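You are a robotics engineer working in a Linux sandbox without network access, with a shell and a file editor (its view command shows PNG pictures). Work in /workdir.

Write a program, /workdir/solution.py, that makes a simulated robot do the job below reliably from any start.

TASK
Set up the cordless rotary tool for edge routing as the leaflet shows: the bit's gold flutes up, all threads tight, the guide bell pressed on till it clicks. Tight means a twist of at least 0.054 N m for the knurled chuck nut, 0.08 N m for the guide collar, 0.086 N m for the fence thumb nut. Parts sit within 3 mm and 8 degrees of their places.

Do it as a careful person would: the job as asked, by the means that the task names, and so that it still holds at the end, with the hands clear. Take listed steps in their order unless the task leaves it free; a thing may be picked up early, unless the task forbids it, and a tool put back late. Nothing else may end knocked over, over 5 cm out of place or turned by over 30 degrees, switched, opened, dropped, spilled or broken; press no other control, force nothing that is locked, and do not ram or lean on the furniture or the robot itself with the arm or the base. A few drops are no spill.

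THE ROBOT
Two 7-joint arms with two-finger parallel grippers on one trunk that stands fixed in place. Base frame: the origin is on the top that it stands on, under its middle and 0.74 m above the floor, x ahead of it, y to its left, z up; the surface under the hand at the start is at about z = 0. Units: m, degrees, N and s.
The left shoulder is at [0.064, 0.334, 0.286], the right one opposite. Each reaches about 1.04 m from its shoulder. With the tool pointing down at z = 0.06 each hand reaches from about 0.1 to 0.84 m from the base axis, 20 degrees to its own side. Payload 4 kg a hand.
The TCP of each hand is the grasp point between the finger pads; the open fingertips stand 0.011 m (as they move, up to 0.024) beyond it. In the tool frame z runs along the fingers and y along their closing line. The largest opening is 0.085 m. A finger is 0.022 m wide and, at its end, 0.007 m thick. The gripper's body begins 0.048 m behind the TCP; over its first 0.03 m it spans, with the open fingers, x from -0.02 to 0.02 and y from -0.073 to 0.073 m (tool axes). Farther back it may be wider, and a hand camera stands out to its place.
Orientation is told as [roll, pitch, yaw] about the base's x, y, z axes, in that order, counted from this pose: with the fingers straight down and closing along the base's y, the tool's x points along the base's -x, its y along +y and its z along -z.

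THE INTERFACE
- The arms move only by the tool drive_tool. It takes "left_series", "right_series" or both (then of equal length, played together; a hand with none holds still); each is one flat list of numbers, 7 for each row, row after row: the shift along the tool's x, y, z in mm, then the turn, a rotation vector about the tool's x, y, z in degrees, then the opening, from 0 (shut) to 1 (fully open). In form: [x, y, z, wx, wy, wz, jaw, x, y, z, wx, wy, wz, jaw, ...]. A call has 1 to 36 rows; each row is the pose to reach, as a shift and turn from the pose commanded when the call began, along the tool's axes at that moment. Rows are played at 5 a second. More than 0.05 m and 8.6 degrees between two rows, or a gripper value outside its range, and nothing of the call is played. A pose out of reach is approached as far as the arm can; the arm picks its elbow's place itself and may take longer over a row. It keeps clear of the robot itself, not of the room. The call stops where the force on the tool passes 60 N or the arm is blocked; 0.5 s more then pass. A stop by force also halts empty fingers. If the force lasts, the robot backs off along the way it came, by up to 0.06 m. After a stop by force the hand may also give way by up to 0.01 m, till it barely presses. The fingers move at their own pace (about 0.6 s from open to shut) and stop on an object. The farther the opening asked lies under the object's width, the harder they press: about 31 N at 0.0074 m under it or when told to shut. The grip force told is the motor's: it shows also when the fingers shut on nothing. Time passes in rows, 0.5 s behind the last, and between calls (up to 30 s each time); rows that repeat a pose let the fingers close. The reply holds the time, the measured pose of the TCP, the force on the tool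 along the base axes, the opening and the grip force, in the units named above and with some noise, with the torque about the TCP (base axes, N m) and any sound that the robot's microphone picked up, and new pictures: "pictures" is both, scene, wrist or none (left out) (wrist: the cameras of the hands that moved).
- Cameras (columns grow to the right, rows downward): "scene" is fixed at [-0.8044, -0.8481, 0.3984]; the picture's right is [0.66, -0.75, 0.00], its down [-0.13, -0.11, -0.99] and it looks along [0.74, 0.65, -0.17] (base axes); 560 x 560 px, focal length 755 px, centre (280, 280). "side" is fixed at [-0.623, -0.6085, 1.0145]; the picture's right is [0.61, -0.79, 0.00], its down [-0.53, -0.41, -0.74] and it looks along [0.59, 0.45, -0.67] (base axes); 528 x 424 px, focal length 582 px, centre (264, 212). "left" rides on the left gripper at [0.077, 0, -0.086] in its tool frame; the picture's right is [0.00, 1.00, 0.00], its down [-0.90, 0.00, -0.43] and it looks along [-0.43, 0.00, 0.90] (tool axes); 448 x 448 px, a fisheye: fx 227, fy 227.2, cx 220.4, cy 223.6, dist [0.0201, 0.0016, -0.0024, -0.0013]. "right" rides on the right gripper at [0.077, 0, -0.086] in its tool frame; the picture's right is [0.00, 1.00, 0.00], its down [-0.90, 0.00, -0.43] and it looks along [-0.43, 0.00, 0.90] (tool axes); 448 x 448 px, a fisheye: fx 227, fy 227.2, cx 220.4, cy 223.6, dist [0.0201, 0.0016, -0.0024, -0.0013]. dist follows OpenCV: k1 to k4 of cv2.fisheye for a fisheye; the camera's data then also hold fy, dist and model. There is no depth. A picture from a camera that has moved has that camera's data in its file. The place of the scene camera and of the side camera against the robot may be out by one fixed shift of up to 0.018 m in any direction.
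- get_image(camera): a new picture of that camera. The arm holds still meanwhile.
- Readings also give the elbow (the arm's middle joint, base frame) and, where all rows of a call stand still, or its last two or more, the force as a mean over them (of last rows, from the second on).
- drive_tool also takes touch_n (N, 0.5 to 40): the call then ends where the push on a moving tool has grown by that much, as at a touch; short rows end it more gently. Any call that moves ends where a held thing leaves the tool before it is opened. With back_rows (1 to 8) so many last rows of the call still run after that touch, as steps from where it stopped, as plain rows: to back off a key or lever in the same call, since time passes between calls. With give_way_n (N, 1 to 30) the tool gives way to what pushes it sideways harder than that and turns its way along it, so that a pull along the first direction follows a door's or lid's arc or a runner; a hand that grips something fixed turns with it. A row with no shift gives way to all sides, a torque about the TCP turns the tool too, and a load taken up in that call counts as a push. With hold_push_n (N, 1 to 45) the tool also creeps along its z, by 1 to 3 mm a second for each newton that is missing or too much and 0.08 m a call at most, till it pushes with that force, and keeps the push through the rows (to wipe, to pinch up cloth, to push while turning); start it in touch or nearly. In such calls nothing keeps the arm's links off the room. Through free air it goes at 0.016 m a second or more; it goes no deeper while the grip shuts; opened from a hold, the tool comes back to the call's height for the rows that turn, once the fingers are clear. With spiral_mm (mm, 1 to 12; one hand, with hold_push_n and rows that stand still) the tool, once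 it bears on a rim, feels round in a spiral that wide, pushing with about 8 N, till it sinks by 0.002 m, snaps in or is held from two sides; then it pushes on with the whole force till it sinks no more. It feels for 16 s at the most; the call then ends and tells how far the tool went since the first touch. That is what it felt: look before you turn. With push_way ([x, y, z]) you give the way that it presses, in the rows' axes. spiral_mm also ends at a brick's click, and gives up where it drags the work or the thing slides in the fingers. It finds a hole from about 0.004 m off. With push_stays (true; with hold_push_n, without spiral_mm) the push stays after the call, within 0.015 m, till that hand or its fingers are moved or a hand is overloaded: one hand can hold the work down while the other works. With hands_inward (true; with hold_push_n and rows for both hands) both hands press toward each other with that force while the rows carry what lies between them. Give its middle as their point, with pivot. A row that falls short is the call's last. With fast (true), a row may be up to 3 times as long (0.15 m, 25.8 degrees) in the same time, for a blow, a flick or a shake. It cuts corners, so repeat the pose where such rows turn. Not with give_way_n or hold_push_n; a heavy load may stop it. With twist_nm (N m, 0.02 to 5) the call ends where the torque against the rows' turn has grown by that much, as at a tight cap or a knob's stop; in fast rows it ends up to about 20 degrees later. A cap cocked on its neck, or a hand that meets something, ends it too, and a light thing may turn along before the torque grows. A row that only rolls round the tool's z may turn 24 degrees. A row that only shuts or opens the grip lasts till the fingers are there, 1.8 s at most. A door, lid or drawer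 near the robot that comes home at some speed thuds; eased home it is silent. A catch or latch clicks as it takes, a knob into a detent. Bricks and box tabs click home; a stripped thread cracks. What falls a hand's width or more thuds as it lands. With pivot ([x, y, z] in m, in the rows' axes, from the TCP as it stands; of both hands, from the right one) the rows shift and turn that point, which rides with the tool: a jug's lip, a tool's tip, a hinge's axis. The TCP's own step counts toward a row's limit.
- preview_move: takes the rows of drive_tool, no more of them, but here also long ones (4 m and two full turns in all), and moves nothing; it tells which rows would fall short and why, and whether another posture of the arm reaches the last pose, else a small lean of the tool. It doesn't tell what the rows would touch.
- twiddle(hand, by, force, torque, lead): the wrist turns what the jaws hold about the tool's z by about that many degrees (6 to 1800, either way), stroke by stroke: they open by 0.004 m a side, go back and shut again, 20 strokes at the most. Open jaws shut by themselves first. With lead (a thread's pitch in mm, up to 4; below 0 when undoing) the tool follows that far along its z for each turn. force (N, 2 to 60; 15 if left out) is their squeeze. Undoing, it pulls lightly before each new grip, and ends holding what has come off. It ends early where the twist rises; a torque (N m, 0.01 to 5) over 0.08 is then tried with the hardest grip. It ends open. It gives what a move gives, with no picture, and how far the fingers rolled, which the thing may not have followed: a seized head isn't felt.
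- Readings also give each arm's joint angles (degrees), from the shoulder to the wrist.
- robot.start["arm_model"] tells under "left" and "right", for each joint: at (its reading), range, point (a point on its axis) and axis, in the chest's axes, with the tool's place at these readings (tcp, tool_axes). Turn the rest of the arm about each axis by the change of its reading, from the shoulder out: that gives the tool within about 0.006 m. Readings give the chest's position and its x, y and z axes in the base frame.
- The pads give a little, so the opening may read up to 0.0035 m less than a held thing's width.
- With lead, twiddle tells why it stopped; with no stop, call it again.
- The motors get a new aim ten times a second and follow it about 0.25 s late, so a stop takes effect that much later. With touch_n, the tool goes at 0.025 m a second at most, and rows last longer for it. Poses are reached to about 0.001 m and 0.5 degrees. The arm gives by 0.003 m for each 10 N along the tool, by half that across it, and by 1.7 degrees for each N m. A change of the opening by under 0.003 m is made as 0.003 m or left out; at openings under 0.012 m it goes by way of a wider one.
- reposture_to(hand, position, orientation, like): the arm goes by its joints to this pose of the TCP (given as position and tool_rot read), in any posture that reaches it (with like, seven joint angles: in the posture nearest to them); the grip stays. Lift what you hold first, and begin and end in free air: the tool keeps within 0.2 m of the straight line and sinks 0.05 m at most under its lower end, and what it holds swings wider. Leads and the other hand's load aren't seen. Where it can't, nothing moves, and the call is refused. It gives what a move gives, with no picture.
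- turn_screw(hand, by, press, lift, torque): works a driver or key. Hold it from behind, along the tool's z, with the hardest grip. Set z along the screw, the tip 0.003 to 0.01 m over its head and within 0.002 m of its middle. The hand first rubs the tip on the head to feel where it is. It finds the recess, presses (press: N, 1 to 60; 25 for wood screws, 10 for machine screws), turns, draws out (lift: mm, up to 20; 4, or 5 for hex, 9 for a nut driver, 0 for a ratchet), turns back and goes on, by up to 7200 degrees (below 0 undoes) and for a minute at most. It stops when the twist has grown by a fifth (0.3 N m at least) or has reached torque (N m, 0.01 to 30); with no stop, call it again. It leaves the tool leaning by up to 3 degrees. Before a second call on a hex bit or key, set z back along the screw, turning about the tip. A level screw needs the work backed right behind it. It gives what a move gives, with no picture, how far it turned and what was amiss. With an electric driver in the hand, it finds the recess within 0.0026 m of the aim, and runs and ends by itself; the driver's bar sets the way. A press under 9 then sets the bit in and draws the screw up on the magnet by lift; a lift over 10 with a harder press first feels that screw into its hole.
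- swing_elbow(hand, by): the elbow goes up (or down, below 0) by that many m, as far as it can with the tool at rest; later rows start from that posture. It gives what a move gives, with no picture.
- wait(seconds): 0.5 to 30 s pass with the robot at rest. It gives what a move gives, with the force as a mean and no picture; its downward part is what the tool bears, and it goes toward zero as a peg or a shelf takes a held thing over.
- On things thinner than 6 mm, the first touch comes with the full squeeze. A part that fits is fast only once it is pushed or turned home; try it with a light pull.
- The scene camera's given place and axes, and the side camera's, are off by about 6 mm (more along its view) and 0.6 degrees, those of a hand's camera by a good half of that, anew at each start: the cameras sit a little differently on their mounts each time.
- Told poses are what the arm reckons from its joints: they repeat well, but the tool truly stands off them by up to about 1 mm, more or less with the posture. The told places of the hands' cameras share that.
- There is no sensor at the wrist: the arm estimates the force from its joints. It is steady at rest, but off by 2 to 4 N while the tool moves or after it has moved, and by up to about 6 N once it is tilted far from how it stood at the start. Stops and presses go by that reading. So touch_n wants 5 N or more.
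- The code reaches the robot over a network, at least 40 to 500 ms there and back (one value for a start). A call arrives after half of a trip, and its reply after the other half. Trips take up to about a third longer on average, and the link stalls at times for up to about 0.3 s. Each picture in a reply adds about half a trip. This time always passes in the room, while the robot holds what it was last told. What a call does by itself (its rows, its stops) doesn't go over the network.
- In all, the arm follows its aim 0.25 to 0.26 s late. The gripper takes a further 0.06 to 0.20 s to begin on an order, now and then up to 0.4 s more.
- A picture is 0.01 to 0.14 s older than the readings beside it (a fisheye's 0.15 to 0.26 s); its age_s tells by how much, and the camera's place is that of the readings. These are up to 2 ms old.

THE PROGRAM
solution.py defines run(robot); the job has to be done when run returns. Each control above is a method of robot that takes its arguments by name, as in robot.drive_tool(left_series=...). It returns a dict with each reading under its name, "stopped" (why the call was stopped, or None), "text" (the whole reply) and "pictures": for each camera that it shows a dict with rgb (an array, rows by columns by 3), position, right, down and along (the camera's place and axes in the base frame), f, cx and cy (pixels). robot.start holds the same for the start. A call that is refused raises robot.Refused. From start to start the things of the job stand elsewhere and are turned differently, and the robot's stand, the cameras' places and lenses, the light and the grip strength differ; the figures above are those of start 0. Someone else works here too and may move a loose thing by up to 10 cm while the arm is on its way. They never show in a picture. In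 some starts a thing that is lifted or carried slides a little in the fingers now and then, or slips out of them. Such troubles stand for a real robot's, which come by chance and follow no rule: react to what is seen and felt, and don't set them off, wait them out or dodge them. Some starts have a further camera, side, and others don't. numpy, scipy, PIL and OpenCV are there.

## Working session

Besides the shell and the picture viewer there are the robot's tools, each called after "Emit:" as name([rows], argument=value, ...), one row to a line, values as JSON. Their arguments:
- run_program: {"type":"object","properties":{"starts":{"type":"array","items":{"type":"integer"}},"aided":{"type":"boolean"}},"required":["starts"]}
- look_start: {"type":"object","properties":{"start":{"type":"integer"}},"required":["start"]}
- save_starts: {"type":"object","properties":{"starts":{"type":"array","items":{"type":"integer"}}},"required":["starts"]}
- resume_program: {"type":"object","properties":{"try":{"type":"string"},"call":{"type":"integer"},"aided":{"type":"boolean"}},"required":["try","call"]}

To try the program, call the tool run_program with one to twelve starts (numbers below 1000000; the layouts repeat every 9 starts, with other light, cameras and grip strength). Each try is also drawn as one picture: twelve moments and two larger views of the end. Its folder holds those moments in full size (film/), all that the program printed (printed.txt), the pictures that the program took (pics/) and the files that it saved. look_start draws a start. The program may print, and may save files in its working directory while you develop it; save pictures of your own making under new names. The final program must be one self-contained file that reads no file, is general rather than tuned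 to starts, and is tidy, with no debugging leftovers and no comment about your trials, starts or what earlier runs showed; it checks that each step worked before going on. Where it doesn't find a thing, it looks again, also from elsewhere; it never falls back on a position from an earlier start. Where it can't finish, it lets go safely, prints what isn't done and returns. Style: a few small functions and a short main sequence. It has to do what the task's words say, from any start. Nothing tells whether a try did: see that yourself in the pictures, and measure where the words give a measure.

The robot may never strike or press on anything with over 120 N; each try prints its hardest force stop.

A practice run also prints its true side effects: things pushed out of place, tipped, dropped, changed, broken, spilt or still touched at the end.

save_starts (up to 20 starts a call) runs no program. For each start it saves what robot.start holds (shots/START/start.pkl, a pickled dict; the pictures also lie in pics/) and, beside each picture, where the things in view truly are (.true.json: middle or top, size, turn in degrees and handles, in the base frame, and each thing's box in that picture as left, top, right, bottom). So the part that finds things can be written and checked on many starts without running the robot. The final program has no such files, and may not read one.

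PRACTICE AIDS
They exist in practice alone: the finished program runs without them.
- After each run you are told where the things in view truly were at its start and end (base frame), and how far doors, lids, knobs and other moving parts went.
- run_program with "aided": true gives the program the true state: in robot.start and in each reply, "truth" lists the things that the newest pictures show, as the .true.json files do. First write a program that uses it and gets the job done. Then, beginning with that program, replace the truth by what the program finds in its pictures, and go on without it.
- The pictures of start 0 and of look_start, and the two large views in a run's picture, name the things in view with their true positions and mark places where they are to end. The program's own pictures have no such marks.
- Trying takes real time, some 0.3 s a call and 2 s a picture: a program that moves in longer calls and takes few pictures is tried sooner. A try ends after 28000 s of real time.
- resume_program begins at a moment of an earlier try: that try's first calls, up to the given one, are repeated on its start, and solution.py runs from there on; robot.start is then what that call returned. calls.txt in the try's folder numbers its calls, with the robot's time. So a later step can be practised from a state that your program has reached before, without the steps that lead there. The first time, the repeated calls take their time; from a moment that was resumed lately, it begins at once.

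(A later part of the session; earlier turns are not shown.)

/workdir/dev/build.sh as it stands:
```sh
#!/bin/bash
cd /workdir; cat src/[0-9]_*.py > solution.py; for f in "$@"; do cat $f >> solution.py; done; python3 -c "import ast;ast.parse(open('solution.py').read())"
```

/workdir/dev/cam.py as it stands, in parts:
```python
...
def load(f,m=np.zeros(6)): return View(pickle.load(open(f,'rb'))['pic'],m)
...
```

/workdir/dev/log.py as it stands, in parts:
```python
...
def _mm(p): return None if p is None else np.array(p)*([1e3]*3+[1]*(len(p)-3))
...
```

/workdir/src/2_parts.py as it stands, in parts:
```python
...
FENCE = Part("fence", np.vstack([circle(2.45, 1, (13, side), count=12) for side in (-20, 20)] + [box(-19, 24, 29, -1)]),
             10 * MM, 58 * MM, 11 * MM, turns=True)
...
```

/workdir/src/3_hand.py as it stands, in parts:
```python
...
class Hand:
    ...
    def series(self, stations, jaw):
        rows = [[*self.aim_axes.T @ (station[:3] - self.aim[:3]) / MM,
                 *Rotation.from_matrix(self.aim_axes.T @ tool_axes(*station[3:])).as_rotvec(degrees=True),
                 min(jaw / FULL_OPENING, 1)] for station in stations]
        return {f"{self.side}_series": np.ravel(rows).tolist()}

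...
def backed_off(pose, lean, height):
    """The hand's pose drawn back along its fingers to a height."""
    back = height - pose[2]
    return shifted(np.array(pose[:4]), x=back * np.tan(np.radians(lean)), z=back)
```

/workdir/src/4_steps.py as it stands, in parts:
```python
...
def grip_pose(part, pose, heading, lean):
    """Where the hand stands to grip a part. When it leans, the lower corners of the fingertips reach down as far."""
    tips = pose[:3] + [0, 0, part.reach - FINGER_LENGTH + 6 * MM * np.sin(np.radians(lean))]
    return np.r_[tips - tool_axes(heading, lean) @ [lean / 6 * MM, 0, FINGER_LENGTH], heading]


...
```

```bash
cd /workdir && for s in 2 4 6; do echo "== $s"; cat runs/015_start$s/printed.txt | cut -c1-200 | tail -42; wc -l runs/015_start$s/calls.txt; done
```

```text
== 2
    spot tool shaft 1 [131.94 -47.91 167.   -90.  ] 0.87
    spot tool shaft 1 [130.75 -53.5  167.   -90.  ] 0.96
    spot tool shaft 1 [131.67 -48.57 167.   -90.  ] 0.98
    spot tool shaft 1 [128.6  -44.26 167.   -90.  ] 0.96
    spot tool shaft 1 [131.95 -48.76 167.   -90.  ] 0.97
  tri tool shaft [124.88 -50.14 167.   -90.  ] guess [133.22 -49.19 167.   -90.  ] mount [-1.37 -5.7  -3.92] [ 0.2  -0.09  0.16] each [132.14 -48.14 167.   -90.  ] [130.78 -53.67 167.   -90.  ] [131.6
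shaft [124.88 -50.14 167.   -90.  ] rack [162.36 132.05  12.   -90.  ]
    cannot follow [ 40.   0. 290.   0.] [40.  0. 60.  0.] 0
    cannot follow [  0.  60. 290.  90.] [ 0. 60. 40. 90.] 0
mast [False, False, True, True]
    spot collet 2 [153.85  80.27  33.   180.  ] 0.68
  plan collet 180.0 0 [np.float64(145.0), np.float64(215.0)]
    spot bit 2 [155.11 129.51  70.   180.  ] 0.30
  plan bit 180.0 0 [np.float64(145.0), np.float64(215.0)]
    spot chuck nut 2 [153.04 165.15  34.   180.  ] 0.97
    spot chuck nut 2 [157.82 167.93  22.   180.  ] 0.55
  plan chuck nut 180.0 0 [np.float64(145.0), np.float64(215.0)]
    spot guide collar 2 [ 28.38 106.55  33.   180.  ] 0.81
  plan guide collar 120.0 0 [np.float64(85.0), np.float64(155.0)]
    spot tool shaft 1 [125.86 -53.08 167.   -90.  ] 0.81
    spot tool shaft 1 [121.93 -52.35 167.   -90.  ] 0.97
    spot tool shaft 1 [124.88 -53.84 167.   -90.  ] 0.96
    spot tool shaft 1 [127.83 -53.09 167.   -90.  ] 0.92
    spot tool shaft 1 [124.88 -53.58 167.   -90.  ] 0.88
  tri tool shaft [125.33 -49.66 166.98 -90.  ] guess [124.88 -50.14 167.   -90.  ] mount [-0.95  2.74 -2.43] [-0.37  0.11 -0.1 ] each [126.05 -53.63 167.   -90.  ] [121.83 -52.29 167.   -90.  ] [124.8
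    spot guide bell 2 [ 272.5  -189.04   53.    -96.  ] 0.77
  plan guide bell -96.0 0 [np.float64(-131.0), np.float64(-61.0)]
    spot fence 2 [ 259.05 -332.07   10.    -69.  ] 0.95
    cannot follow [ 259.05 -332.07  290.   -104.  ] [ 259.05 -332.07   90.    -69.  ] 0
    cannot follow [ 259.05 -332.07  290.     -9.  ] [ 259.05 -332.07   90.    -69.  ] 0
    cannot follow [ 259.05 -332.07  290.   -129.  ] [ 259.05 -332.07   90.    -69.  ] 0
    cannot follow [ 329.54 -305.02  290.     21.  ] [ 279.51 -324.22   90.     21.  ] 15
    cannot follow [ 286.1  -402.56  290.    -69.  ] [ 266.9  -352.53   90.    -69.  ] 15
    cannot follow [ 409.97 -274.14  290.     21.  ] [ 302.17 -315.52   90.     21.  ] 30
    cannot follow [ 316.98 -482.99  290.    -69.  ] [ 275.6  -375.19   90.    -69.  ] 30
    cannot follow [ 477.43 -248.25  290.     21.  ] [ 320.75 -308.39   90.     21.  ] 40
    cannot follow [ 342.87 -550.45  290.    -69.  ] [ 282.73 -393.78   90.    -69.  ] 40
the fence stands where the hand cannot get at it
    spot thumb nut 2 [ -29.6 -249.3   14.   -90. ] 0.94
    cannot follow [ -29.6 -249.3  290.  -165. ] [ -29.6 -249.3   90.  -225. ] 0
  plan thumb nut -180.0 15 [np.float64(-180.0)]
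real 187.1076843738556
113 runs/015_start2/calls.txt
== 4
    spot tool shaft 1 [125.9   -3.85 167.   -90.  ] 0.98
    spot tool shaft 1 [128.07  -1.68 167.   -90.  ] 0.99
    spot tool shaft 1 [127.76   1.09 167.   -90.  ] 0.98
    spot tool shaft 1 [127.84  -1.3  167.   -90.  ] 0.95
  tri tool shaft [124.37  -0.57 167.01 -90.  ] guess [128.68  -0.45 167.   -90.  ] mount [ 2.01 -2.79 -1.5 ] [ 0.15 -0.34  0.2 ] each [128.37  -1.43 167.   -90.  ] [126.    -3.83 167.   -90.  ] [127.9
shaft [124.37  -0.57 167.01 -90.  ] rack [159.01 179.14  12.   -90.  ]
    cannot follow [ 40.   0. 290.   0.] [40.  0. 60.  0.] 0
    cannot follow [  0.  60. 290.  90.] [ 0. 60. 40. 90.] 0
mast [False, False, True, True]
    spot collet 2 [153.7  129.95  33.   180.  ] 0.75
  plan collet 180.0 0 [np.float64(145.0), np.float64(215.0)]
    spot bit 2 [153.92 179.27  70.   180.  ] 0.30
  plan bit 180.0 0 [np.float64(145.0), np.float64(215.0)]
    spot chuck nut 2 [140.59 234.39  34.   180.  ] 0.98
    spot chuck nut 2 [149.29 107.47  22.   180.  ] 0.53
    cannot follow [140.59 234.39 290.     0.  ] [140.59 234.39  90.   -60.  ] 0
    cannot follow [140.59 234.39 290.   -65.  ] [140.59 234.39  90.   -30.  ] 0
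    cannot follow [174.86 175.04 290.   -60.  ] [148.06 221.45  90.   -60.  ] 15
    cannot follow [189.05 185.93 290.   -45.  ] [151.16 223.82  90.   -45.  ] 15
    cannot follow [199.95 200.12 290.   -30.  ] [153.54 226.92  90.   -30.  ] 15
    cannot follow [213.91 107.39 290.   -60.  ] [156.18 207.39  90.   -60.  ] 30
    cannot follow [282.24 272.35 290.    15.  ] [170.7  242.46  90.    15.  ] 30
    cannot follow [244.29 130.7  290.   -45.  ] [162.64 212.35  90.   -45.  ] 30
    cannot follow [246.64  50.71 290.   -60.  ] [162.73 196.05  90.   -60.  ] 40
    cannot follow [290.57  84.42 290.   -45.  ] [171.9  203.08  90.   -45.  ] 40
    cannot follow [345.46 289.29 290.    15.  ] [183.36 245.85  90.    15.  ] 40
the chuck nut stands where the hand cannot get at it
    spot guide collar 2 [ 34.76 122.21  33.   180.  ] 0.80
  plan guide collar 195.0 0 [np.float64(160.0), np.float64(230.0)]
    spot tool shaft 1 [124.86  -1.54 167.01 -90.  ] 0.45
    spot tool shaft 1 [124.    -0.57 167.01 -90.  ] 0.98
    spot tool shaft 1 [125.11  -0.57 167.01 -90.  ] 0.86
    spot tool shaft 1 [125.48  -0.2  167.01 -90.  ] 0.73
    spot tool shaft 1 [125.35  -1.06 167.01 -90.  ] 0.75
  tri tool shaft [124.79   0.12 167.02 -90.  ] guess [124.37  -0.57 167.01 -90.  ] mount [0.76 0.68 2.6 ] [-0.18 -0.2  -0.11] each [123.96  -0.89 167.01 -90.  ] [125.2   -1.14 167.01 -90.  ] [125.78  
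    spot guide bell 2 [ 156.05 -142.44   53.   -111.  ] 0.81
  plan guide bell -111.0 0 [np.float64(-146.0), np.float64(-76.0)]
    spot fence 2 [ 257.61 -208.93   10.    -96.  ] 0.97
  plan fence -96.0 0 [np.float64(-131.0), np.float64(-61.0)]
    spot thumb nut 2 [  10.38 -130.1    14.    -90.  ] 0.62
  plan thumb nut -90.0 0 [np.float64(-125.0), np.float64(-55.0)]
real 208.47880840301514
114 runs/015_start4/calls.txt
== 6
    spot tool stand 2 [117.93 -52.35  46.   -90.  ] 0.52
    spot rack 2 [147.66 128.78  12.   -90.  ] 0.98
    spot tool shaft 1 [121.32 -51.51 167.   -90.  ] 0.96
    spot tool shaft 1 [123.72 -47.17 167.   -90.  ] 0.97
    spot tool shaft 1 [122.22 -48.99 167.   -90.  ] 0.98
    spot tool shaft 1 [122.55 -51.74 167.   -90.  ] 0.98
    spot tool shaft 1 [120.04 -49.82 167.   -90.  ] 0.98
  tri tool shaft [124.96 -50.16 167.03 -90.  ] guess [117.93 -52.35 167.   -90.  ] mount [-1.19  2.65  7.61] [-0.4   0.18  0.45] each [121.29 -51.48 167.   -90.  ] [123.7  -47.08 167.   -90.  ] [122.0
shaft [124.96 -50.16 167.03 -90.  ] rack [147.66 128.78  12.   -90.  ]
    cannot follow [ 40.   0. 290.   0.] [40.  0. 60.  0.] 0
    cannot follow [  0.  60. 290.  90.] [ 0. 60. 40. 90.] 0
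mast [False, False, True, True]
    spot collet 2 [155.24  80.    33.   180.  ] 0.74
  plan collet 180.0 0 [np.float64(145.0), np.float64(215.0)]
    spot bit 2 [155.36 129.55  70.   180.  ] 0.41
  plan bit 180.0 0 [np.float64(145.0), np.float64(215.0)]
    spot chuck nut 2 [163.9  189.59  34.   180.  ] 0.97
    spot chuck nut 2 [159.11 130.    22.   180.  ] 0.47
  plan chuck nut 180.0 0 [np.float64(145.0), np.float64(215.0)]
    spot guide collar 2 [ 10.38  93.21  33.   180.  ] 0.82
  plan guide collar 90.0 0 [np.float64(55.0), np.float64(125.0)]
    spot tool shaft 1 [124.96 -50.16 167.03 -90.  ] 0.78
    spot tool shaft 1 [122.73 -48.67 167.03 -90.  ] 0.96
    spot tool shaft 1 [122.72 -50.91 167.03 -90.  ] 0.95
    spot tool shaft 1 [124.59 -52.02 167.03 -90.  ] 0.90
    spot tool shaft 1 [123.48 -50.66 167.03 -90.  ] 0.48
  tri tool shaft [125.3  -49.38 167.   -90.  ] guess [124.96 -50.16 167.03 -90.  ] mount [-2.84  0.51 -5.45] [-0.15  0.1   0.26] each [124.71 -50.5  167.03 -90.  ] [122.77 -48.5  167.03 -90.  ] [122.6
    spot guide bell 2 [ 231.95 -214.58   53.   -114.  ] 0.82
  plan guide bell -114.0 0 [np.float64(-149.0), np.float64(-79.0)]
    spot fence 2 [ 161.09 -334.84   10.   -105.  ] 0.92
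    cannot follow [ 234.03 -354.38  290.    -15.  ] [ 182.26 -340.51   90.    -15.  ] 15
    cannot follow [ 317.24 -376.68  290.    -15.  ] [ 205.71 -346.79   90.    -15.  ] 30
    cannot follow [ 387.04 -395.38  290.    -15.  ] [ 224.94 -351.95   90.    -15.  ] 40
the fence stands where the hand cannot get at it
    spot thumb nut 2 [ -44.45 -199.58   14.    -90.  ] 0.95
  plan thumb nut -150.0 0 [np.float64(-185.0), np.float64(-115.0)]
real 200.27381682395935
106 runs/015_start6/calls.txt
```

```bash
cd /workdir && tail -30 runs/015_start2/calls.txt | cut -c1-250; python3 -c "
import pickle
s=pickle.load(open('shots/0/start.pkl','rb'))
print(s.keys()); 
import pprint; pprint.pprint(s['arm_model'])"
```

```text
84 120.1 s drive_tool
85 121.1 s wait
86 121.2 s get_image
87 123.0 s drive_tool
88 124.0 s wait
89 124.0 s get_image
90 126.1 s drive_tool
91 127.2 s wait
92 127.2 s get_image
93 128.6 s drive_tool
94 129.4 s drive_tool
95 130.4 s wait
96 130.5 s get_image
97 131.9 s drive_tool
98 132.9 s wait
99 133.0 s get_image
100 137.8 s preview_move
101 137.8 s preview_move
102 154.2 s preview_move
103 154.2 s preview_move
104 154.3 s preview_move
105 154.3 s preview_move
106 154.4 s preview_move
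107 154.4 s preview_move
108 154.5 s preview_move
109 154.6 s preview_move
110 154.6 s preview_move
111 155.1 s preview_move
112 155.2 s preview_move
113 155.2 s preview_move
dict_keys(['stopped', 'text', 't', 'left_position', 'left_tool_rot', 'left_contact_force', 'left_wrist_torque', 'left_grip_width', 'left_grasp_force', 'left_joint angles', 'left_elbow', 'right_position', 'right_tool_rot', 'right_contact_force', 'right_wrist_torque', 'right_grip_width', 'right_grasp_force', 'right_joint angles', 'right_elbow', 'chest position', 'chest axes', 'pictures', 'arm_model'])
{'left': {'at': [45.96, 24.06, -2.98, 82.34, 1.25, 73.63, 130.94],
          'axis': [[0.0, 0.0, -1.0],
                   [0.7189, 0.6951, 0.0],
                   [0.2834, -0.2931, 0.9131],
                   [0.751, 0.66, -0.0212],
                   [0.6289, -0.7246, -0.2818],
                   [0.7552, 0.6555, -0.0002],
                   [-0.0001, -0.0002, -1.0]],
          'point': [[0.06, 0.33, -0.1283],
                    [0.0639, 0.3337, 0.0],
                    [0.1281, 0.2765, 0.1921],
                    [0.1829, 0.2107, 0.3844],
                    [0.3092, 0.0554, 0.3258],
                    [0.3757, -0.0215, 0.2959],
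                    [0.3755, -0.0216, 0.1285]],
          'range': [[-175.0, 175.0],
                    [-126.0, 126.0],
                    [-175.0, 175.0],
                    [2.0, 145.0],
                    [-175.0, 175.0],
                    [-117.0, 117.0],
                    [-175.0, 175.0]],
          'slides': [False, False, False, False, False, False, False],
          'tcp': [0.3755, -0.0216, -0.0136],
          'tool_axes': [[-1.0, -0.0003, 0.0001],
                        [-0.0003, 1.0, -0.0002],
                        [-0.0001, -0.0002, -1.0]]},
 'right': {'at': [94.22, -21.92, 63.63, 100.39, 19.57, 89.78, 147.58],
           'axis': [[0.0, 0.0, 1.0],
                    [-0.9973, -0.0736, 0.0],
                    [-0.0275, 0.3723, -0.9277],
                    [-0.5041, 0.7962, 0.3345],
                    [-0.8441, -0.5362, 0.0042],
                    [-0.5362, 0.8441, -0.0004],
                    [0.0001, 0.0005, 1.0]],
           'point': [[0.06, -0.33, -0.1283],
                     [0.0654, -0.3296, 0.0],
                     [0.0775, -0.4075, 0.1952],
                     [0.0801, -0.4807, 0.3925],
                     [0.2528, -0.3639, 0.3938],
                     [0.3421, -0.307, 0.3933],
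                     [0.342, -0.3069, 0.2258]],
           'range': [[-175.0, 175.0],
                     [-126.0, 126.0],
                     [-175.0, 175.0],
                     [2.0, 145.0],
                     [-175.0, 175.0],
                     [-117.0, 117.0],
                     [-175.0, 175.0]],
           'slides': [False, False, False, False, False, False, False],
           'tcp': [0.342, -0.307, 0.0838],
           'tool_axes': [[-1.0, 0.0, 0.0001],
                         [0.0, 1.0, -0.0005],
                         [-0.0001, -0.0005, -1.0]]}}
```

```bash
cd /workdir && cat > dev/exp.py <<'EOF'


def pv(hand,path,lean,jaw):
    stations=[hand.aim]
    for pose in path: stations+=hand.stations(stations[-1],np.array(pose,float),lean,0.1,30)
    r=hand.robot.preview_move(**hand.series(stations[1:],jaw))
    print(_mm(path[0]),_mm(path[-1]),lean,len(stations)-1,'::',r['text'].replace('\n',' | ')[:600])
def run(robot):
    left, right = Hand(robot, "left"), Hand(robot, "right")
    print(left.q,right.q,_mm(left.aim),_mm(right.aim))
    for z in (0.29,0.2,0.12):
        pv(left,[[.259,-.332,z,-69],[.259,-.332,.09,-69],[.259,-.332,.021,-69]],0,0.085)
    pv(left,[[.259,-.332,.29,-69]],0,0.085)
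    pv(left,[[.259,-.25,.29,-69],[.259,-.25,.1,-69],[.259,-.332,.09,-69],[.259,-.332,.021,-69]],0,0.085)
    for h in (-105,-15,-195):
      for lean in (0,15,30):
        g=grip_pose(FENCE,np.array([.161,-.335,.01,0]),h,lean)
        pv(left,[backed_off(g,lean,.29),g],lean,0.068)
        pv(left,[[.26,-.2,.29,h],[.26,-.2,.12,h],backed_off(g,lean,.12),g],lean,0.068)
EOF
dev/build.sh dev/log.py dev/exp.py; grep -n "" runs/015_start4/calls.txt | sed -n 30,75p
```

```text
30:30 44.0 s wait
31:31 44.1 s get_image
32:32 45.9 s drive_tool
33:33 46.9 s wait
34:34 47.0 s get_image
35:35 48.8 s drive_tool
36:36 49.8 s wait
37:37 49.9 s get_image
38:38 51.7 s drive_tool
39:39 52.7 s wait
40:40 52.8 s get_image
41:41 53.0 s preview_move
42:42 53.0 s preview_move
43:43 53.0 s preview_move
44:44 53.1 s preview_move
45:45 54.1 s drive_tool
46:46 55.8 s drive_tool
47:47 57.7 s drive_tool
48:48 58.4 s drive_tool
49:49 59.5 s wait
50:50 59.5 s get_image
51:51 60.7 s drive_tool
52:52 61.8 s wait
53:53 61.8 s get_image
54:54 63.6 s preview_move
55:55 63.6 s preview_move
56:56 71.1 s preview_move
57:57 71.2 s preview_move
58:58 73.4 s preview_move
59:59 73.4 s preview_move
60:60 73.5 s preview_move
61:61 73.6 s preview_move
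62:62 73.6 s preview_move
63:63 73.7 s preview_move
64:64 73.7 s preview_move
65:65 73.8 s preview_move
66:66 73.8 s preview_move
67:67 73.9 s preview_move
68:68 74.0 s preview_move
69:69 75.7 s drive_tool
70:70 77.3 s drive_tool
71:71 78.0 s drive_tool
72:72 79.1 s wait
73:73 79.1 s get_image
74:74 80.7 s drive_tool
75:75 81.7 s wait
```

Emit:
resume_program(try="015_start2", call=98)

```text
start 2: the program ran to its end; ended at 134 s after 23 calls; force stops 0; side effects: none; picture: runs/016_start2/film.png
truly, at the start (base frame, m): collet middle [0.155, 0.08, 0.023], turned -90.0 degrees; fluted trimming bit middle [0.155, 0.13, 0.041], turned -90.0 degrees; edge fence middle [0.26, -0.335, 0.009], turned -70.0 degrees; knurled chuck nut middle [0.153, 0.165, 0.023], turned -100.0 degrees; guide collar middle [0.029, 0.106, 0.017], turned -91.0 degrees; guide bell middle [0.272, -0.203, 0.036], turned -94.0 degrees; fence thumb nut middle [0.129, -0.213, 0.007], turned -98.0 degrees; fence thumb nut middle [-0.03, -0.251, 0.007], turned -72.0 degrees; edge guide leaflet middle [0.301, 0.15, 0.133], turned -93.0 degrees; sander leaflet middle [0.339, -0.65, 0.133], turned -90.0 degrees; cordless rotary tool middle [0.125, -0.05, 0.087], turned -90.0 degrees
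truly, at the end (base frame, m): collet middle [0.155, 0.08, 0.023], turned -90.0 degrees; fluted trimming bit middle [0.155, 0.13, 0.041], turned -90.0 degrees; edge fence middle [0.26, -0.335, 0.009], turned -70.0 degrees; knurled chuck nut middle [0.153, 0.165, 0.023], turned -100.0 degrees; guide collar middle [0.029, 0.106, 0.017], turned -91.0 degrees; guide bell middle [0.272, -0.203, 0.036], turned -94.0 degrees; fence thumb nut middle [0.129, -0.213, 0.007], turned -98.0 degrees; fence thumb nut middle [-0.03, -0.251, 0.007], turned -72.0 degrees; cordless rotary tool middle [0.125, -0.05, 0.087], turned -90.0 degrees; worn sanding sleeve middle [0.125, -0.74, 0.117], turned -90.0 degrees; edge guide leaflet middle [0.301, 0.15, 0.133], turned -93.0 degrees; new rubber drum middle [0.145, -0.91, 0.03], turned -90.0 degrees; sander leaflet middle [0.339, -0.65, 0.133], turned -90.0 degrees
nd would fall short: row 2, 3, 4, 5 (row 2: joint 6 at its end (1 is at the shoulder); short by 0.009 m and 3.0 degrees; another posture of the arm reaches the last pose)
[ 260. -200.  290.  -15.] [ 164.67 -335.98   22.38  -15.  ] 15 9 :: every row is in reach
[ 317.15 -376.84  290.    -15.  ] [ 168.41 -336.99   23.28  -15.  ] 30 7 :: left hand would fall short: row 2, 3, 4, 5, 6, 7 (row 2: joint 6 at its end (1 is at the shoulder); short by 0.067 m and 19.0 degrees; no clear posture reaches the last pose from here; it does with the tool turned by [-12.0, -8.0, 5.0] degrees about the base axes)
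[ 260. -200.  290.  -15.] [ 168.41 -336.99   23.28  -15.  ] 30 9 :: left hand would fall short: row 7, 8, 9 (row 7: joint 4 at its end (1 is at the shoulder); short by 0.075 m and 0.0 degrees; no clear posture reaches the last pose from here; it does with the tool turned by [-12.0, -8.0, 5.0] degrees about the base axes)
[ 161. -335.  290. -195.] [ 161. -335.   21. -195.] 0 7 :: left hand would fall short: row 4, 5, 6, 7 (row 4: the arm is stretched; short by 0.012 m and 6.0 degrees; no clear posture reaches the last pose from here; it does with the tool turned by [-29.0, 8.0, 0.0] degrees about the base axes)
[ 260. -200.  290. -195.] [ 161. -335.   21. -195.] 0 9 :: left hand would fall short: row 8, 9 (row 8: the arm would meet the other arm; short by 0.064 m and 0.0 degrees; no clear posture reaches the last pose from here; it does with the tool turned by [-29.0, 8.0, 0.0] degrees about the base axes)
[  88.07 -315.46  290.   -195.  ] [ 157.33 -334.02   22.38 -195.  ] 15 7 :: left hand would fall short: row 3, 4, 5, 6, 7 (row 3: the arm would meet the other arm; short by 0.019 m and 10.0 degrees; no clear posture reaches the last pose from here)
[ 260. -200.  290. -195.] [ 157.33 -334.02   22.38 -195.  ] 15 10 :: left hand would fall short: row 8, 9, 10 (row 8: the arm would meet the other arm; short by 0.093 m and 0.0 degrees; no clear posture reaches the last pose from here)
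[   4.85 -293.16  290.   -195.  ] [ 153.59 -333.01   23.28 -195.  ] 30 8 :: left hand would fall short: row 3, 4, 5, 6, 7, 8 (row 3: the arm would meet the other arm; short by 0.047 m and 20.0 degrees; no clear posture reaches the last pose from here)
[ 260. -200.  290. -195.] [ 153.59 -333.01   23.28 -195.  ] 30 10 :: left hand would fall short: row 7, 8, 9, 10 (row 7: the arm would meet the robot's body; short by 0.005 m and 0.0 degrees; no clear posture reaches the last pose from here)
```

```bash
cd /workdir && cat runs/016_start2/printed.txt
```

```text
[63.4, 25.4, -15.1, 77.9, 6.7, 77.5, 11.5] [-86.5, 14.7, 5.0, 68.5, -1.1, 96.9, 91.0] [ 200.1 -130.1  290.2  -90.     0. ] [  59.6 -749.9  420.2   -0.3    0.2]
[ 259. -332.  290.  -69.] [ 259. -332.   21.  -69.] 0 6 :: left hand would fall short: row 3, 4 (row 3: joint 4 at its end (1 is at the shoulder); short by 0.027 m and 3.0 degrees; another posture of the arm reaches the last pose)
[ 259. -332.  200.  -69.] [ 259. -332.   21.  -69.] 0 6 :: every row is in reach
[ 259. -332.  120.  -69.] [ 259. -332.   21.  -69.] 0 5 :: every row is in reach
[ 259. -332.  290.  -69.] [ 259. -332.  290.  -69.] 0 3 :: left hand would fall short: row 3 (row 3: joint 4 at its end (1 is at the shoulder); short by 0.027 m and 3.0 degrees; no clear posture reaches the last pose from here; it does with the tool turned by [-14.0, -5.0, 0.0] degrees about the base axes)
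[ 259. -250.  290.  -69.] [ 259. -332.   21.  -69.] 0 6 :: every row is in reach
[ 161. -335.  290. -105.] [ 161. -335.   21. -105.] 0 6 :: left hand would fall short: row 3, 4, 5, 6 (row 3: the arm would meet the other arm; short by 0.042 m and 3.0 degrees; no clear posture reaches the last pose from here)
[ 260. -200.  290. -105.] [ 161. -335.   21. -105.] 0 6 :: left hand would fall short: row 5, 6 (row 5: the arm would meet the robot's body; short by 0.035 m and 0.0 degrees; no clear posture reaches the last pose from here)
[ 141.46 -407.93  290.   -105.  ] [ 160.02 -338.67   22.38 -105.  ] 15 6 :: left hand would fall short: row 2, 3, 4, 5, 6 (row 2: joint 6 at its end (1 is at the shoulder); short by 0.034 m and 3.0 degrees; no clear posture reaches the last pose from here)
[ 260. -200.  290. -105.] [ 160.02 -338.67   22.38 -105.  ] 15 7 :: left hand would fall short: row 5, 6, 7 (row 5: the arm is stretched; short by 0.07 m and 0.0 degrees; no clear posture reaches the last pose from here)
[ 119.16 -491.15  290.   -105.  ] [ 159.01 -342.41   23.28 -105.  ] 30 8 :: left hand would fall short: row 2, 3, 4, 5, 6, 7, 8 (row 2: joint 6 at its end (1 is at the shoulder); short by 0.047 m and 4.0 degrees; no clear posture reaches the last pose from here)
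[ 260. -200.  290. -105.] [ 159.01 -342.41   23.28 -105.  ] 30 9 :: left hand would fall short: row 2, 3, 5, 6, 7, 8, 9 (row 2: joint 6 at its end (1 is at the shoulder); short by 0.022 m and 8.0 degrees; no clear posture reaches the last pose from here)
[ 161. -335.  290.  -15.] [ 161. -335.   21.  -15.] 0 6 :: left hand would fall short: row 3, 4, 5, 6 (row 3: joint 4 at its end (1 is at the shoulder); short by 0.008 m and 3.0 degrees; no clear posture reaches the last pose from here; it does with the tool turned by [-8.0, 13.0, 0.0] degrees about the base axes)
[ 260. -200.  290.  -15.] [ 161. -335.   21.  -15.] 0 8 :: left hand would fall short: row 7, 8 (row 7: the arm would meet the other arm; short by 0.024 m and 0.0 degrees; no clear posture reaches the last pose from here; it does with the tool turned by [-8.0, 13.0, 0.0] degrees about the base axes)
[ 233.93 -354.54  290.    -15.  ] [ 164.67 -335.98   22.38  -15.  ] 15 6 :: left hand would fall short: row 2, 3, 4, 5 (row 2: joint 6 at its end (1 is at the shoulder); short by 0.009 m and 3.0 degrees; another posture of the arm reaches the last pose)
[ 260. -200.  290.  -15.] [ 164.67 -335.98   22.38  -15.  ] 15 9 :: every row is in reach
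[ 317.15 -376.84  290.    -15.  ] [ 168.41 -336.99   23.28  -15.  ] 30 7 :: left hand would fall short: row 2, 3, 4, 5, 6, 7 (row 2: joint 6 at its end (1 is at the shoulder); short by 0.067 m and 19.0 degrees; no clear posture reaches the last pose from here; it does with the tool turned by [-12.0, -8.0, 5.0] degrees about the base axes)
[ 260. -200.  290.  -15.] [ 168.41 -336.99   23.28  -15.  ] 30 9 :: left hand would fall short: row 7, 8, 9 (row 7: joint 4 at its end (1 is at the shoulder); short by 0.075 m and 0.0 degrees; no clear posture reaches the last pose from here; it does with the tool turned by [-12.0, -8.0, 5.0] degrees about the base axes)
[ 161. -335.  290. -195.] [ 161. -335.   21. -195.] 0 7 :: left hand would fall short: row 4, 5, 6, 7 (row 4: the arm is stretched; short by 0.012 m and 6.0 degrees; no clear posture reaches the last pose from here; it does with the tool turned by [-29.0, 8.0, 0.0] degrees about the base axes)
[ 260. -200.  290. -195.] [ 161. -335.   21. -195.] 0 9 :: left hand would fall short: row 8, 9 (row 8: the arm would meet the other arm; short by 0.064 m and 0.0 degrees; no clear posture reaches the last pose from here; it does with the tool turned by [-29.0, 8.0, 0.0] degrees about the base axes)
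[  88.07 -315.46  290.   -195.  ] [ 157.33 -334.02   22.38 -195.  ] 15 7 :: left hand would fall short: row 3, 4, 5, 6, 7 (row 3: the arm would meet the other arm; short by 0.019 m and 10.0 degrees; no clear posture reaches the last pose from here)
[ 260. -200.  290. -195.] [ 157.33 -334.02   22.38 -195.  ] 15 10 :: left hand would fall short: row 8, 9, 10 (row 8: the arm would meet the other arm; short by 0.093 m and 0.0 degrees; no clear posture reaches the last pose from here)
[   4.85 -293.16  290.   -195.  ] [ 153.59 -333.01   23.28 -195.  ] 30 8 :: left hand would fall short: row 3, 4, 5, 6, 7, 8 (row 3: the arm would meet the other arm; short by 0.047 m and 20.0 degrees; no clear posture reaches the last pose from here)
[ 260. -200.  290. -195.] [ 153.59 -333.01   23.28 -195.  ] 30 10 :: left hand would fall short: row 7, 8, 9, 10 (row 7: the arm would meet the robot's body; short by 0.005 m and 0.0 degrees; no clear posture reaches the last pose from here)
```

```bash
cd /workdir && ls shots/0 shots/0/pics; python3 -c "
import json;d=json.load(open('shots/0/pics/000_left.true.json'));print(json.dumps(d)[:2500])"; nproc; free -g; cat runs/014_start17/printed.txt | head -60 | cut -c1-220
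```

```text
shots/0:
pics
start.pkl

shots/0/pics:
000_left.json
000_left.png
000_left.true.json
000_right.json
000_right.png
000_right.true.json
000_scene.json
000_scene.png
000_scene.true.json
000_side.json
000_side.png
000_side.true.json
{"time_s": 0.0, "things": [{"name": "collet", "centre": [0.155, 0.08, 0.023], "size": [0.007, 0.007, 0.02], "yaw": -90.0, "tilt": 0, "foot_top_z": [0.013, 0.033], "box": [290, 28, 299, 36]}, {"name": "fluted trimming bit", "centre": [0.155, 0.13, 0.041], "size": [0.003, 0.003, 0.058], "yaw": -90.0, "tilt": 0, "foot_top_z": [0.012, 0.07], "box": [320, 24, 345, 45]}, {"name": "edge fence", "centre": [0.3, -0.306, 0.009], "size": [0.048, 0.058, 0.017], "yaw": -117.0, "tilt": 0, "foot_top_z": [0.0, 0.017], "box": [46, 114, 80, 162]}, {"name": "knurled chuck nut", "centre": [0.166, 0.168, 0.023], "size": [0.015, 0.015, 0.022], "yaw": -89.0, "tilt": 0, "foot_top_z": [0.012, 0.034], "box": [337, 42, 357, 61]}, {"name": "guide collar", "centre": [0.065, 0.132, 0.017], "size": [0.033, 0.034, 0.033], "yaw": -57.0, "tilt": 0, "foot_top_z": [0.0, 0.033], "box": [300, -23, 344, 13]}, {"name": "guide bell", "centre": [0.162, -0.203, 0.036], "size": [0.085, 0.058, 0.072], "yaw": -87.0, "tilt": 0, "foot_top_z": [0.0, 0.072], "box": [51, 14, 140, 77]}, {"name": "fence thumb nut", "centre": [0.037, -0.115, 0.007], "size": [0.016, 0.016, 0.014], "yaw": -107.0, "tilt": 0, "foot_top_z": [0.0, 0.014], "box": [154, -30, 170, -18]}, {"name": "fence thumb nut", "centre": [0.08, -0.207, 0.007], "size": [0.016, 0.016, 0.014], "yaw": -65.0, "tilt": 0, "foot_top_z": [0.0, 0.014], "box": [97, -1, 116, 15]}, {"name": "edge guide leaflet", "centre": [0.311, 0.076, 0.133], "size": [0.42, 0.193, 0.265], "yaw": -97.0, "tilt": 0, "foot_top_z": [0.0, 0.265], "box": [31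, 83, 481, 280]}, {"name": "cordless rotary tool", "centre": [0.125, -0.05, 0.087], "size": [0.046, 0.046, 0.161], "yaw": -90.0, "tilt": 0, "foot_top_z": [0.006, 0.167], "box": [166, -39, 219, 20]}, {"name": "sander leaflet", "centre": [0.339, -0.65, 0.133], "size": [0.42, 0.193, 0.265], "yaw": -90.0, "tilt": 0, "foot_top_z": [0.0, 0.265], "box": [-42, 112, 44, 216]}]}
2
               total        used        free      shared  buff/cache   available
Mem:               3           0           3           0           0           3
Swap:              0           0           0
    ! t=701 l [  92.  -185.2   89.5] [1.0, -2.4, -0.1] w 0.0853 left hand out of reach, approached as far as the arm can: row 2 (row 2: the arm would meet the robot's body; short by 0.0 m and 3.0 degrees)
    spot thumb nut 1 [  93.38 -186.     14.    -90.  ] 0.98
    spot thumb nut 1 [  93.76 -186.     14.    -90.  ] 0.97
  tri thumb nut [  93.65 -185.46   13.9   -90.  ] guess [  93. -186.   14.  -90.] mount [-2.26 -4.18  6.18] [-0.25  0.18  0.17] each [  93.49 -185.92   14.    -90.  ] [  93.78 -185.86   14.    -90.  ]
      miss [ 0.55 -0.06  0.8 ] [72.1, 50.0, -23.7, 90.6, 25.6, 44.9, 11.5]
      miss [-0.15  0.64  0.9 ] [72.0, 50.1, -23.7, 90.5, 25.6, 45.0, 11.6]
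      miss [-0.25  0.44  0.4 ] [72.0, 50.0, -23.7, 90.6, 25.6, 45.0, 11.6]
      miss [-0.25  0.04  1.1 ] [72.0, 50.0, -23.7, 90.6, 25.6, 44.9, 11.6]
  settle [  93.65 -185.46   28.9   -60.  ] miss [ 0.65  1.16 -0.3 ] q [ 72  50 -24  91  26  45  12]
  shut 0.0155
hold [ 0.17  0.14 15.  ]
    spot thumb nut 1 [  93.92 -185.46   13.9   -90.  ] 0.98
ref [-0.06 -0.1  15.  ] -30.0
  SHORT [145.84 -94.94 290.   -89.94] [ 198.2 -182.5  289.2] [56.2, 36.5, -37.0, 65.3, 20.9, 84.9, 58.3]
    spot thumb nut 1 [145.31 -94.43 260.9  -89.94] 0.84
now [-0.08  0.34 15.  ] 0.0
      miss [ 0.19 -0.37  0.67] [59.8, 21.9, -26.5, 91.4, 10.4, 69.1, 1.7]
      miss [ 0.09 -0.37  0.77] [59.8, 21.9, -26.5, 91.4, 10.4, 69.1, 1.7]
      miss [0.09 0.33 0.57] [59.8, 22.0, -26.5, 91.2, 10.5, 69.2, 1.7]
      miss [-0.01  0.13 -0.43] [59.7, 21.9, -26.6, 91.2, 10.4, 69.3, 1.8]
  settle [145.84 -94.94 242.67 -89.94] miss [ 0.01 -0.13  0.43] q [ 60  22 -27  91  10  69   2]
    ! t=729 l [146.1 -95.3 249.2] [-1.0, -2.0, 0.7] w 0.0155 stopped in row 10 (left hand): the force on the tool changed by as much as was asked; the commanded pose now lies on the row's line, as far along as the tool g
  lower [146.1 -95.3 249.2] [-1.0, -2.0, 0.7]
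thumb top [146.13 -95.52 234.2 ]
    ! t=752 l [146.5 -95.6 248.7] [0.4, -1.9, -0.6] w 0.0239 fingers rolled: 360.0 | strokes: 3
(360.0, False) [146.5 -95.6 248.7]
    ! t=784 l [146.2 -94.4 248.3] [0.6, -2.4, -2.0] w 0.0239 fingers rolled: 360.0 | strokes: 3
(360.0, False) [146.2 -94.4 248.3]
    ! t=815 l [147.5 -94.1 247.6] [-0.2, -2.5, -1.0] w 0.0239 fingers rolled: 360.0 | strokes: 3
(360.0, False) [147.5 -94.1 247.6]
    ! t=846 l [147.8 -93.3 248.3] [-0.1, -1.7, -0.7] w 0.0239 fingers rolled: 360.0 | strokes: 3
(360.0, False) [147.8 -93.3 248.3]
    ! t=877 l [147.3 -94.  249.7] [-0.1, -2.5, 0.8] w 0.0229 fingers rolled: 360.0 | strokes: 3
(360.0, False) [147.3 -94.  249.7]
    ! t=908 l [147.6 -94.  250.8] [0.1, -5.0, 0.5] w 0.0229 fingers rolled: 360.0 | strokes: 3
(360.0, False) [147.6 -94.  250.8]
    ! t=928 l [147.2 -93.9 250.6] [0.8, -1.0, 0.8] w 0.0239 fingers rolled: 2.0 | strokes: 2 | stopped: the twist at the wrist rose to the torque asked for
(2.0, True) [147.2 -93.9 250.6]
    spot thumb nut 1 [145.84 -94.63 230.67 -89.94] 0.95
    spot thumb nut 1 [145.53 -94.63 230.67 -89.94] 0.89
  tri thumb nut [145.86 -94.5  230.45 -89.94] guess [145.84 -94.94 230.67 -89.94] mount [-2.43 -4.16  6.18] [-0.25  0.17  0.17] each [145.61 -94.51 230.67 -89.94] [145.82 -94.76 230.67 -89.94]
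    spot thumb nut 1 [ -24.23 -122.     14.    -90.  ] 0.97
    spot thumb nut 1 [ -24.62 -122.38   14.    -90.  ] 0.87
  tri thumb nut [ -24.59 -122.25   14.09  -90.  ] guess [ -25. -122.   14.  -90.] mount [-2.4  -4.29  6.19] [-0.25  0.18  0.17] each [ -24.41 -122.16   14.    -90.  ] [ -24.68 -121.99   14.    -90.  ]
      miss [ 0.51 -0.55  0.29] [93.4, 43.0, -10.9, 103.1, 13.3, 35.2, -52.2]
      miss [ 0.61  0.35 -0.31] [93.4, 43.0, -11.0, 103.0, 13.3, 35.3, -52.1]
      miss [-0.59 -0.25  0.69] [93.3, 43.0, -10.9, 103.2, 13.3, 35.1, -52.0]
      miss [ 0.31 -0.25  0.49] [93.4, 43.0, -10.9, 103.1, 13.3, 35.2, -52.1]
  settle [ -24.59 -122.25   29.09  -60.  ] miss [-0.21 -0.05  0.31] q [ 93  43 -11 103  13  35 -52]
  shut 0.0161
hold [ 0.03 -0.18 15.31]
    spot thumb nut 1 [ -24.59 -121.98   14.09  -90.  ] 0.77
ref [ 0.16 -0.11 15.31] -30.0
    spot thumb nut 1 [105.57 -94.52 260.39 -89.94] 0.85
now [-0.28 -0.24 15.31] 0.0
      miss [ 0.46 -0.02 -0.02] [69.0, 20.2, -20.3, 92.5, 7.3, 68.5, -0.5]
      miss [-0.34  0.38  0.18] [68.9, 20.2, -20.3, 92.5, 7.3, 68.4, -0.5]
      miss [-0.04  0.18  0.58] [68.9, 20.2, -20.3, 92.6, 7.3, 68.4, -0.5]
  settle [105.84 -94.98 242.67 -89.94] miss [ 0.04 -0.18 -0.58] q [ 69  20 -20  93   7  68   0]
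    ! t=973 l [105.5 -95.5 249.7] [0.0, -1.2, 2.2] w 0.0161 stopped in row 10 (left hand): the force on the tool changed by as much as was asked; the commanded pose now lies on the row's line, as far along as the tool go
```

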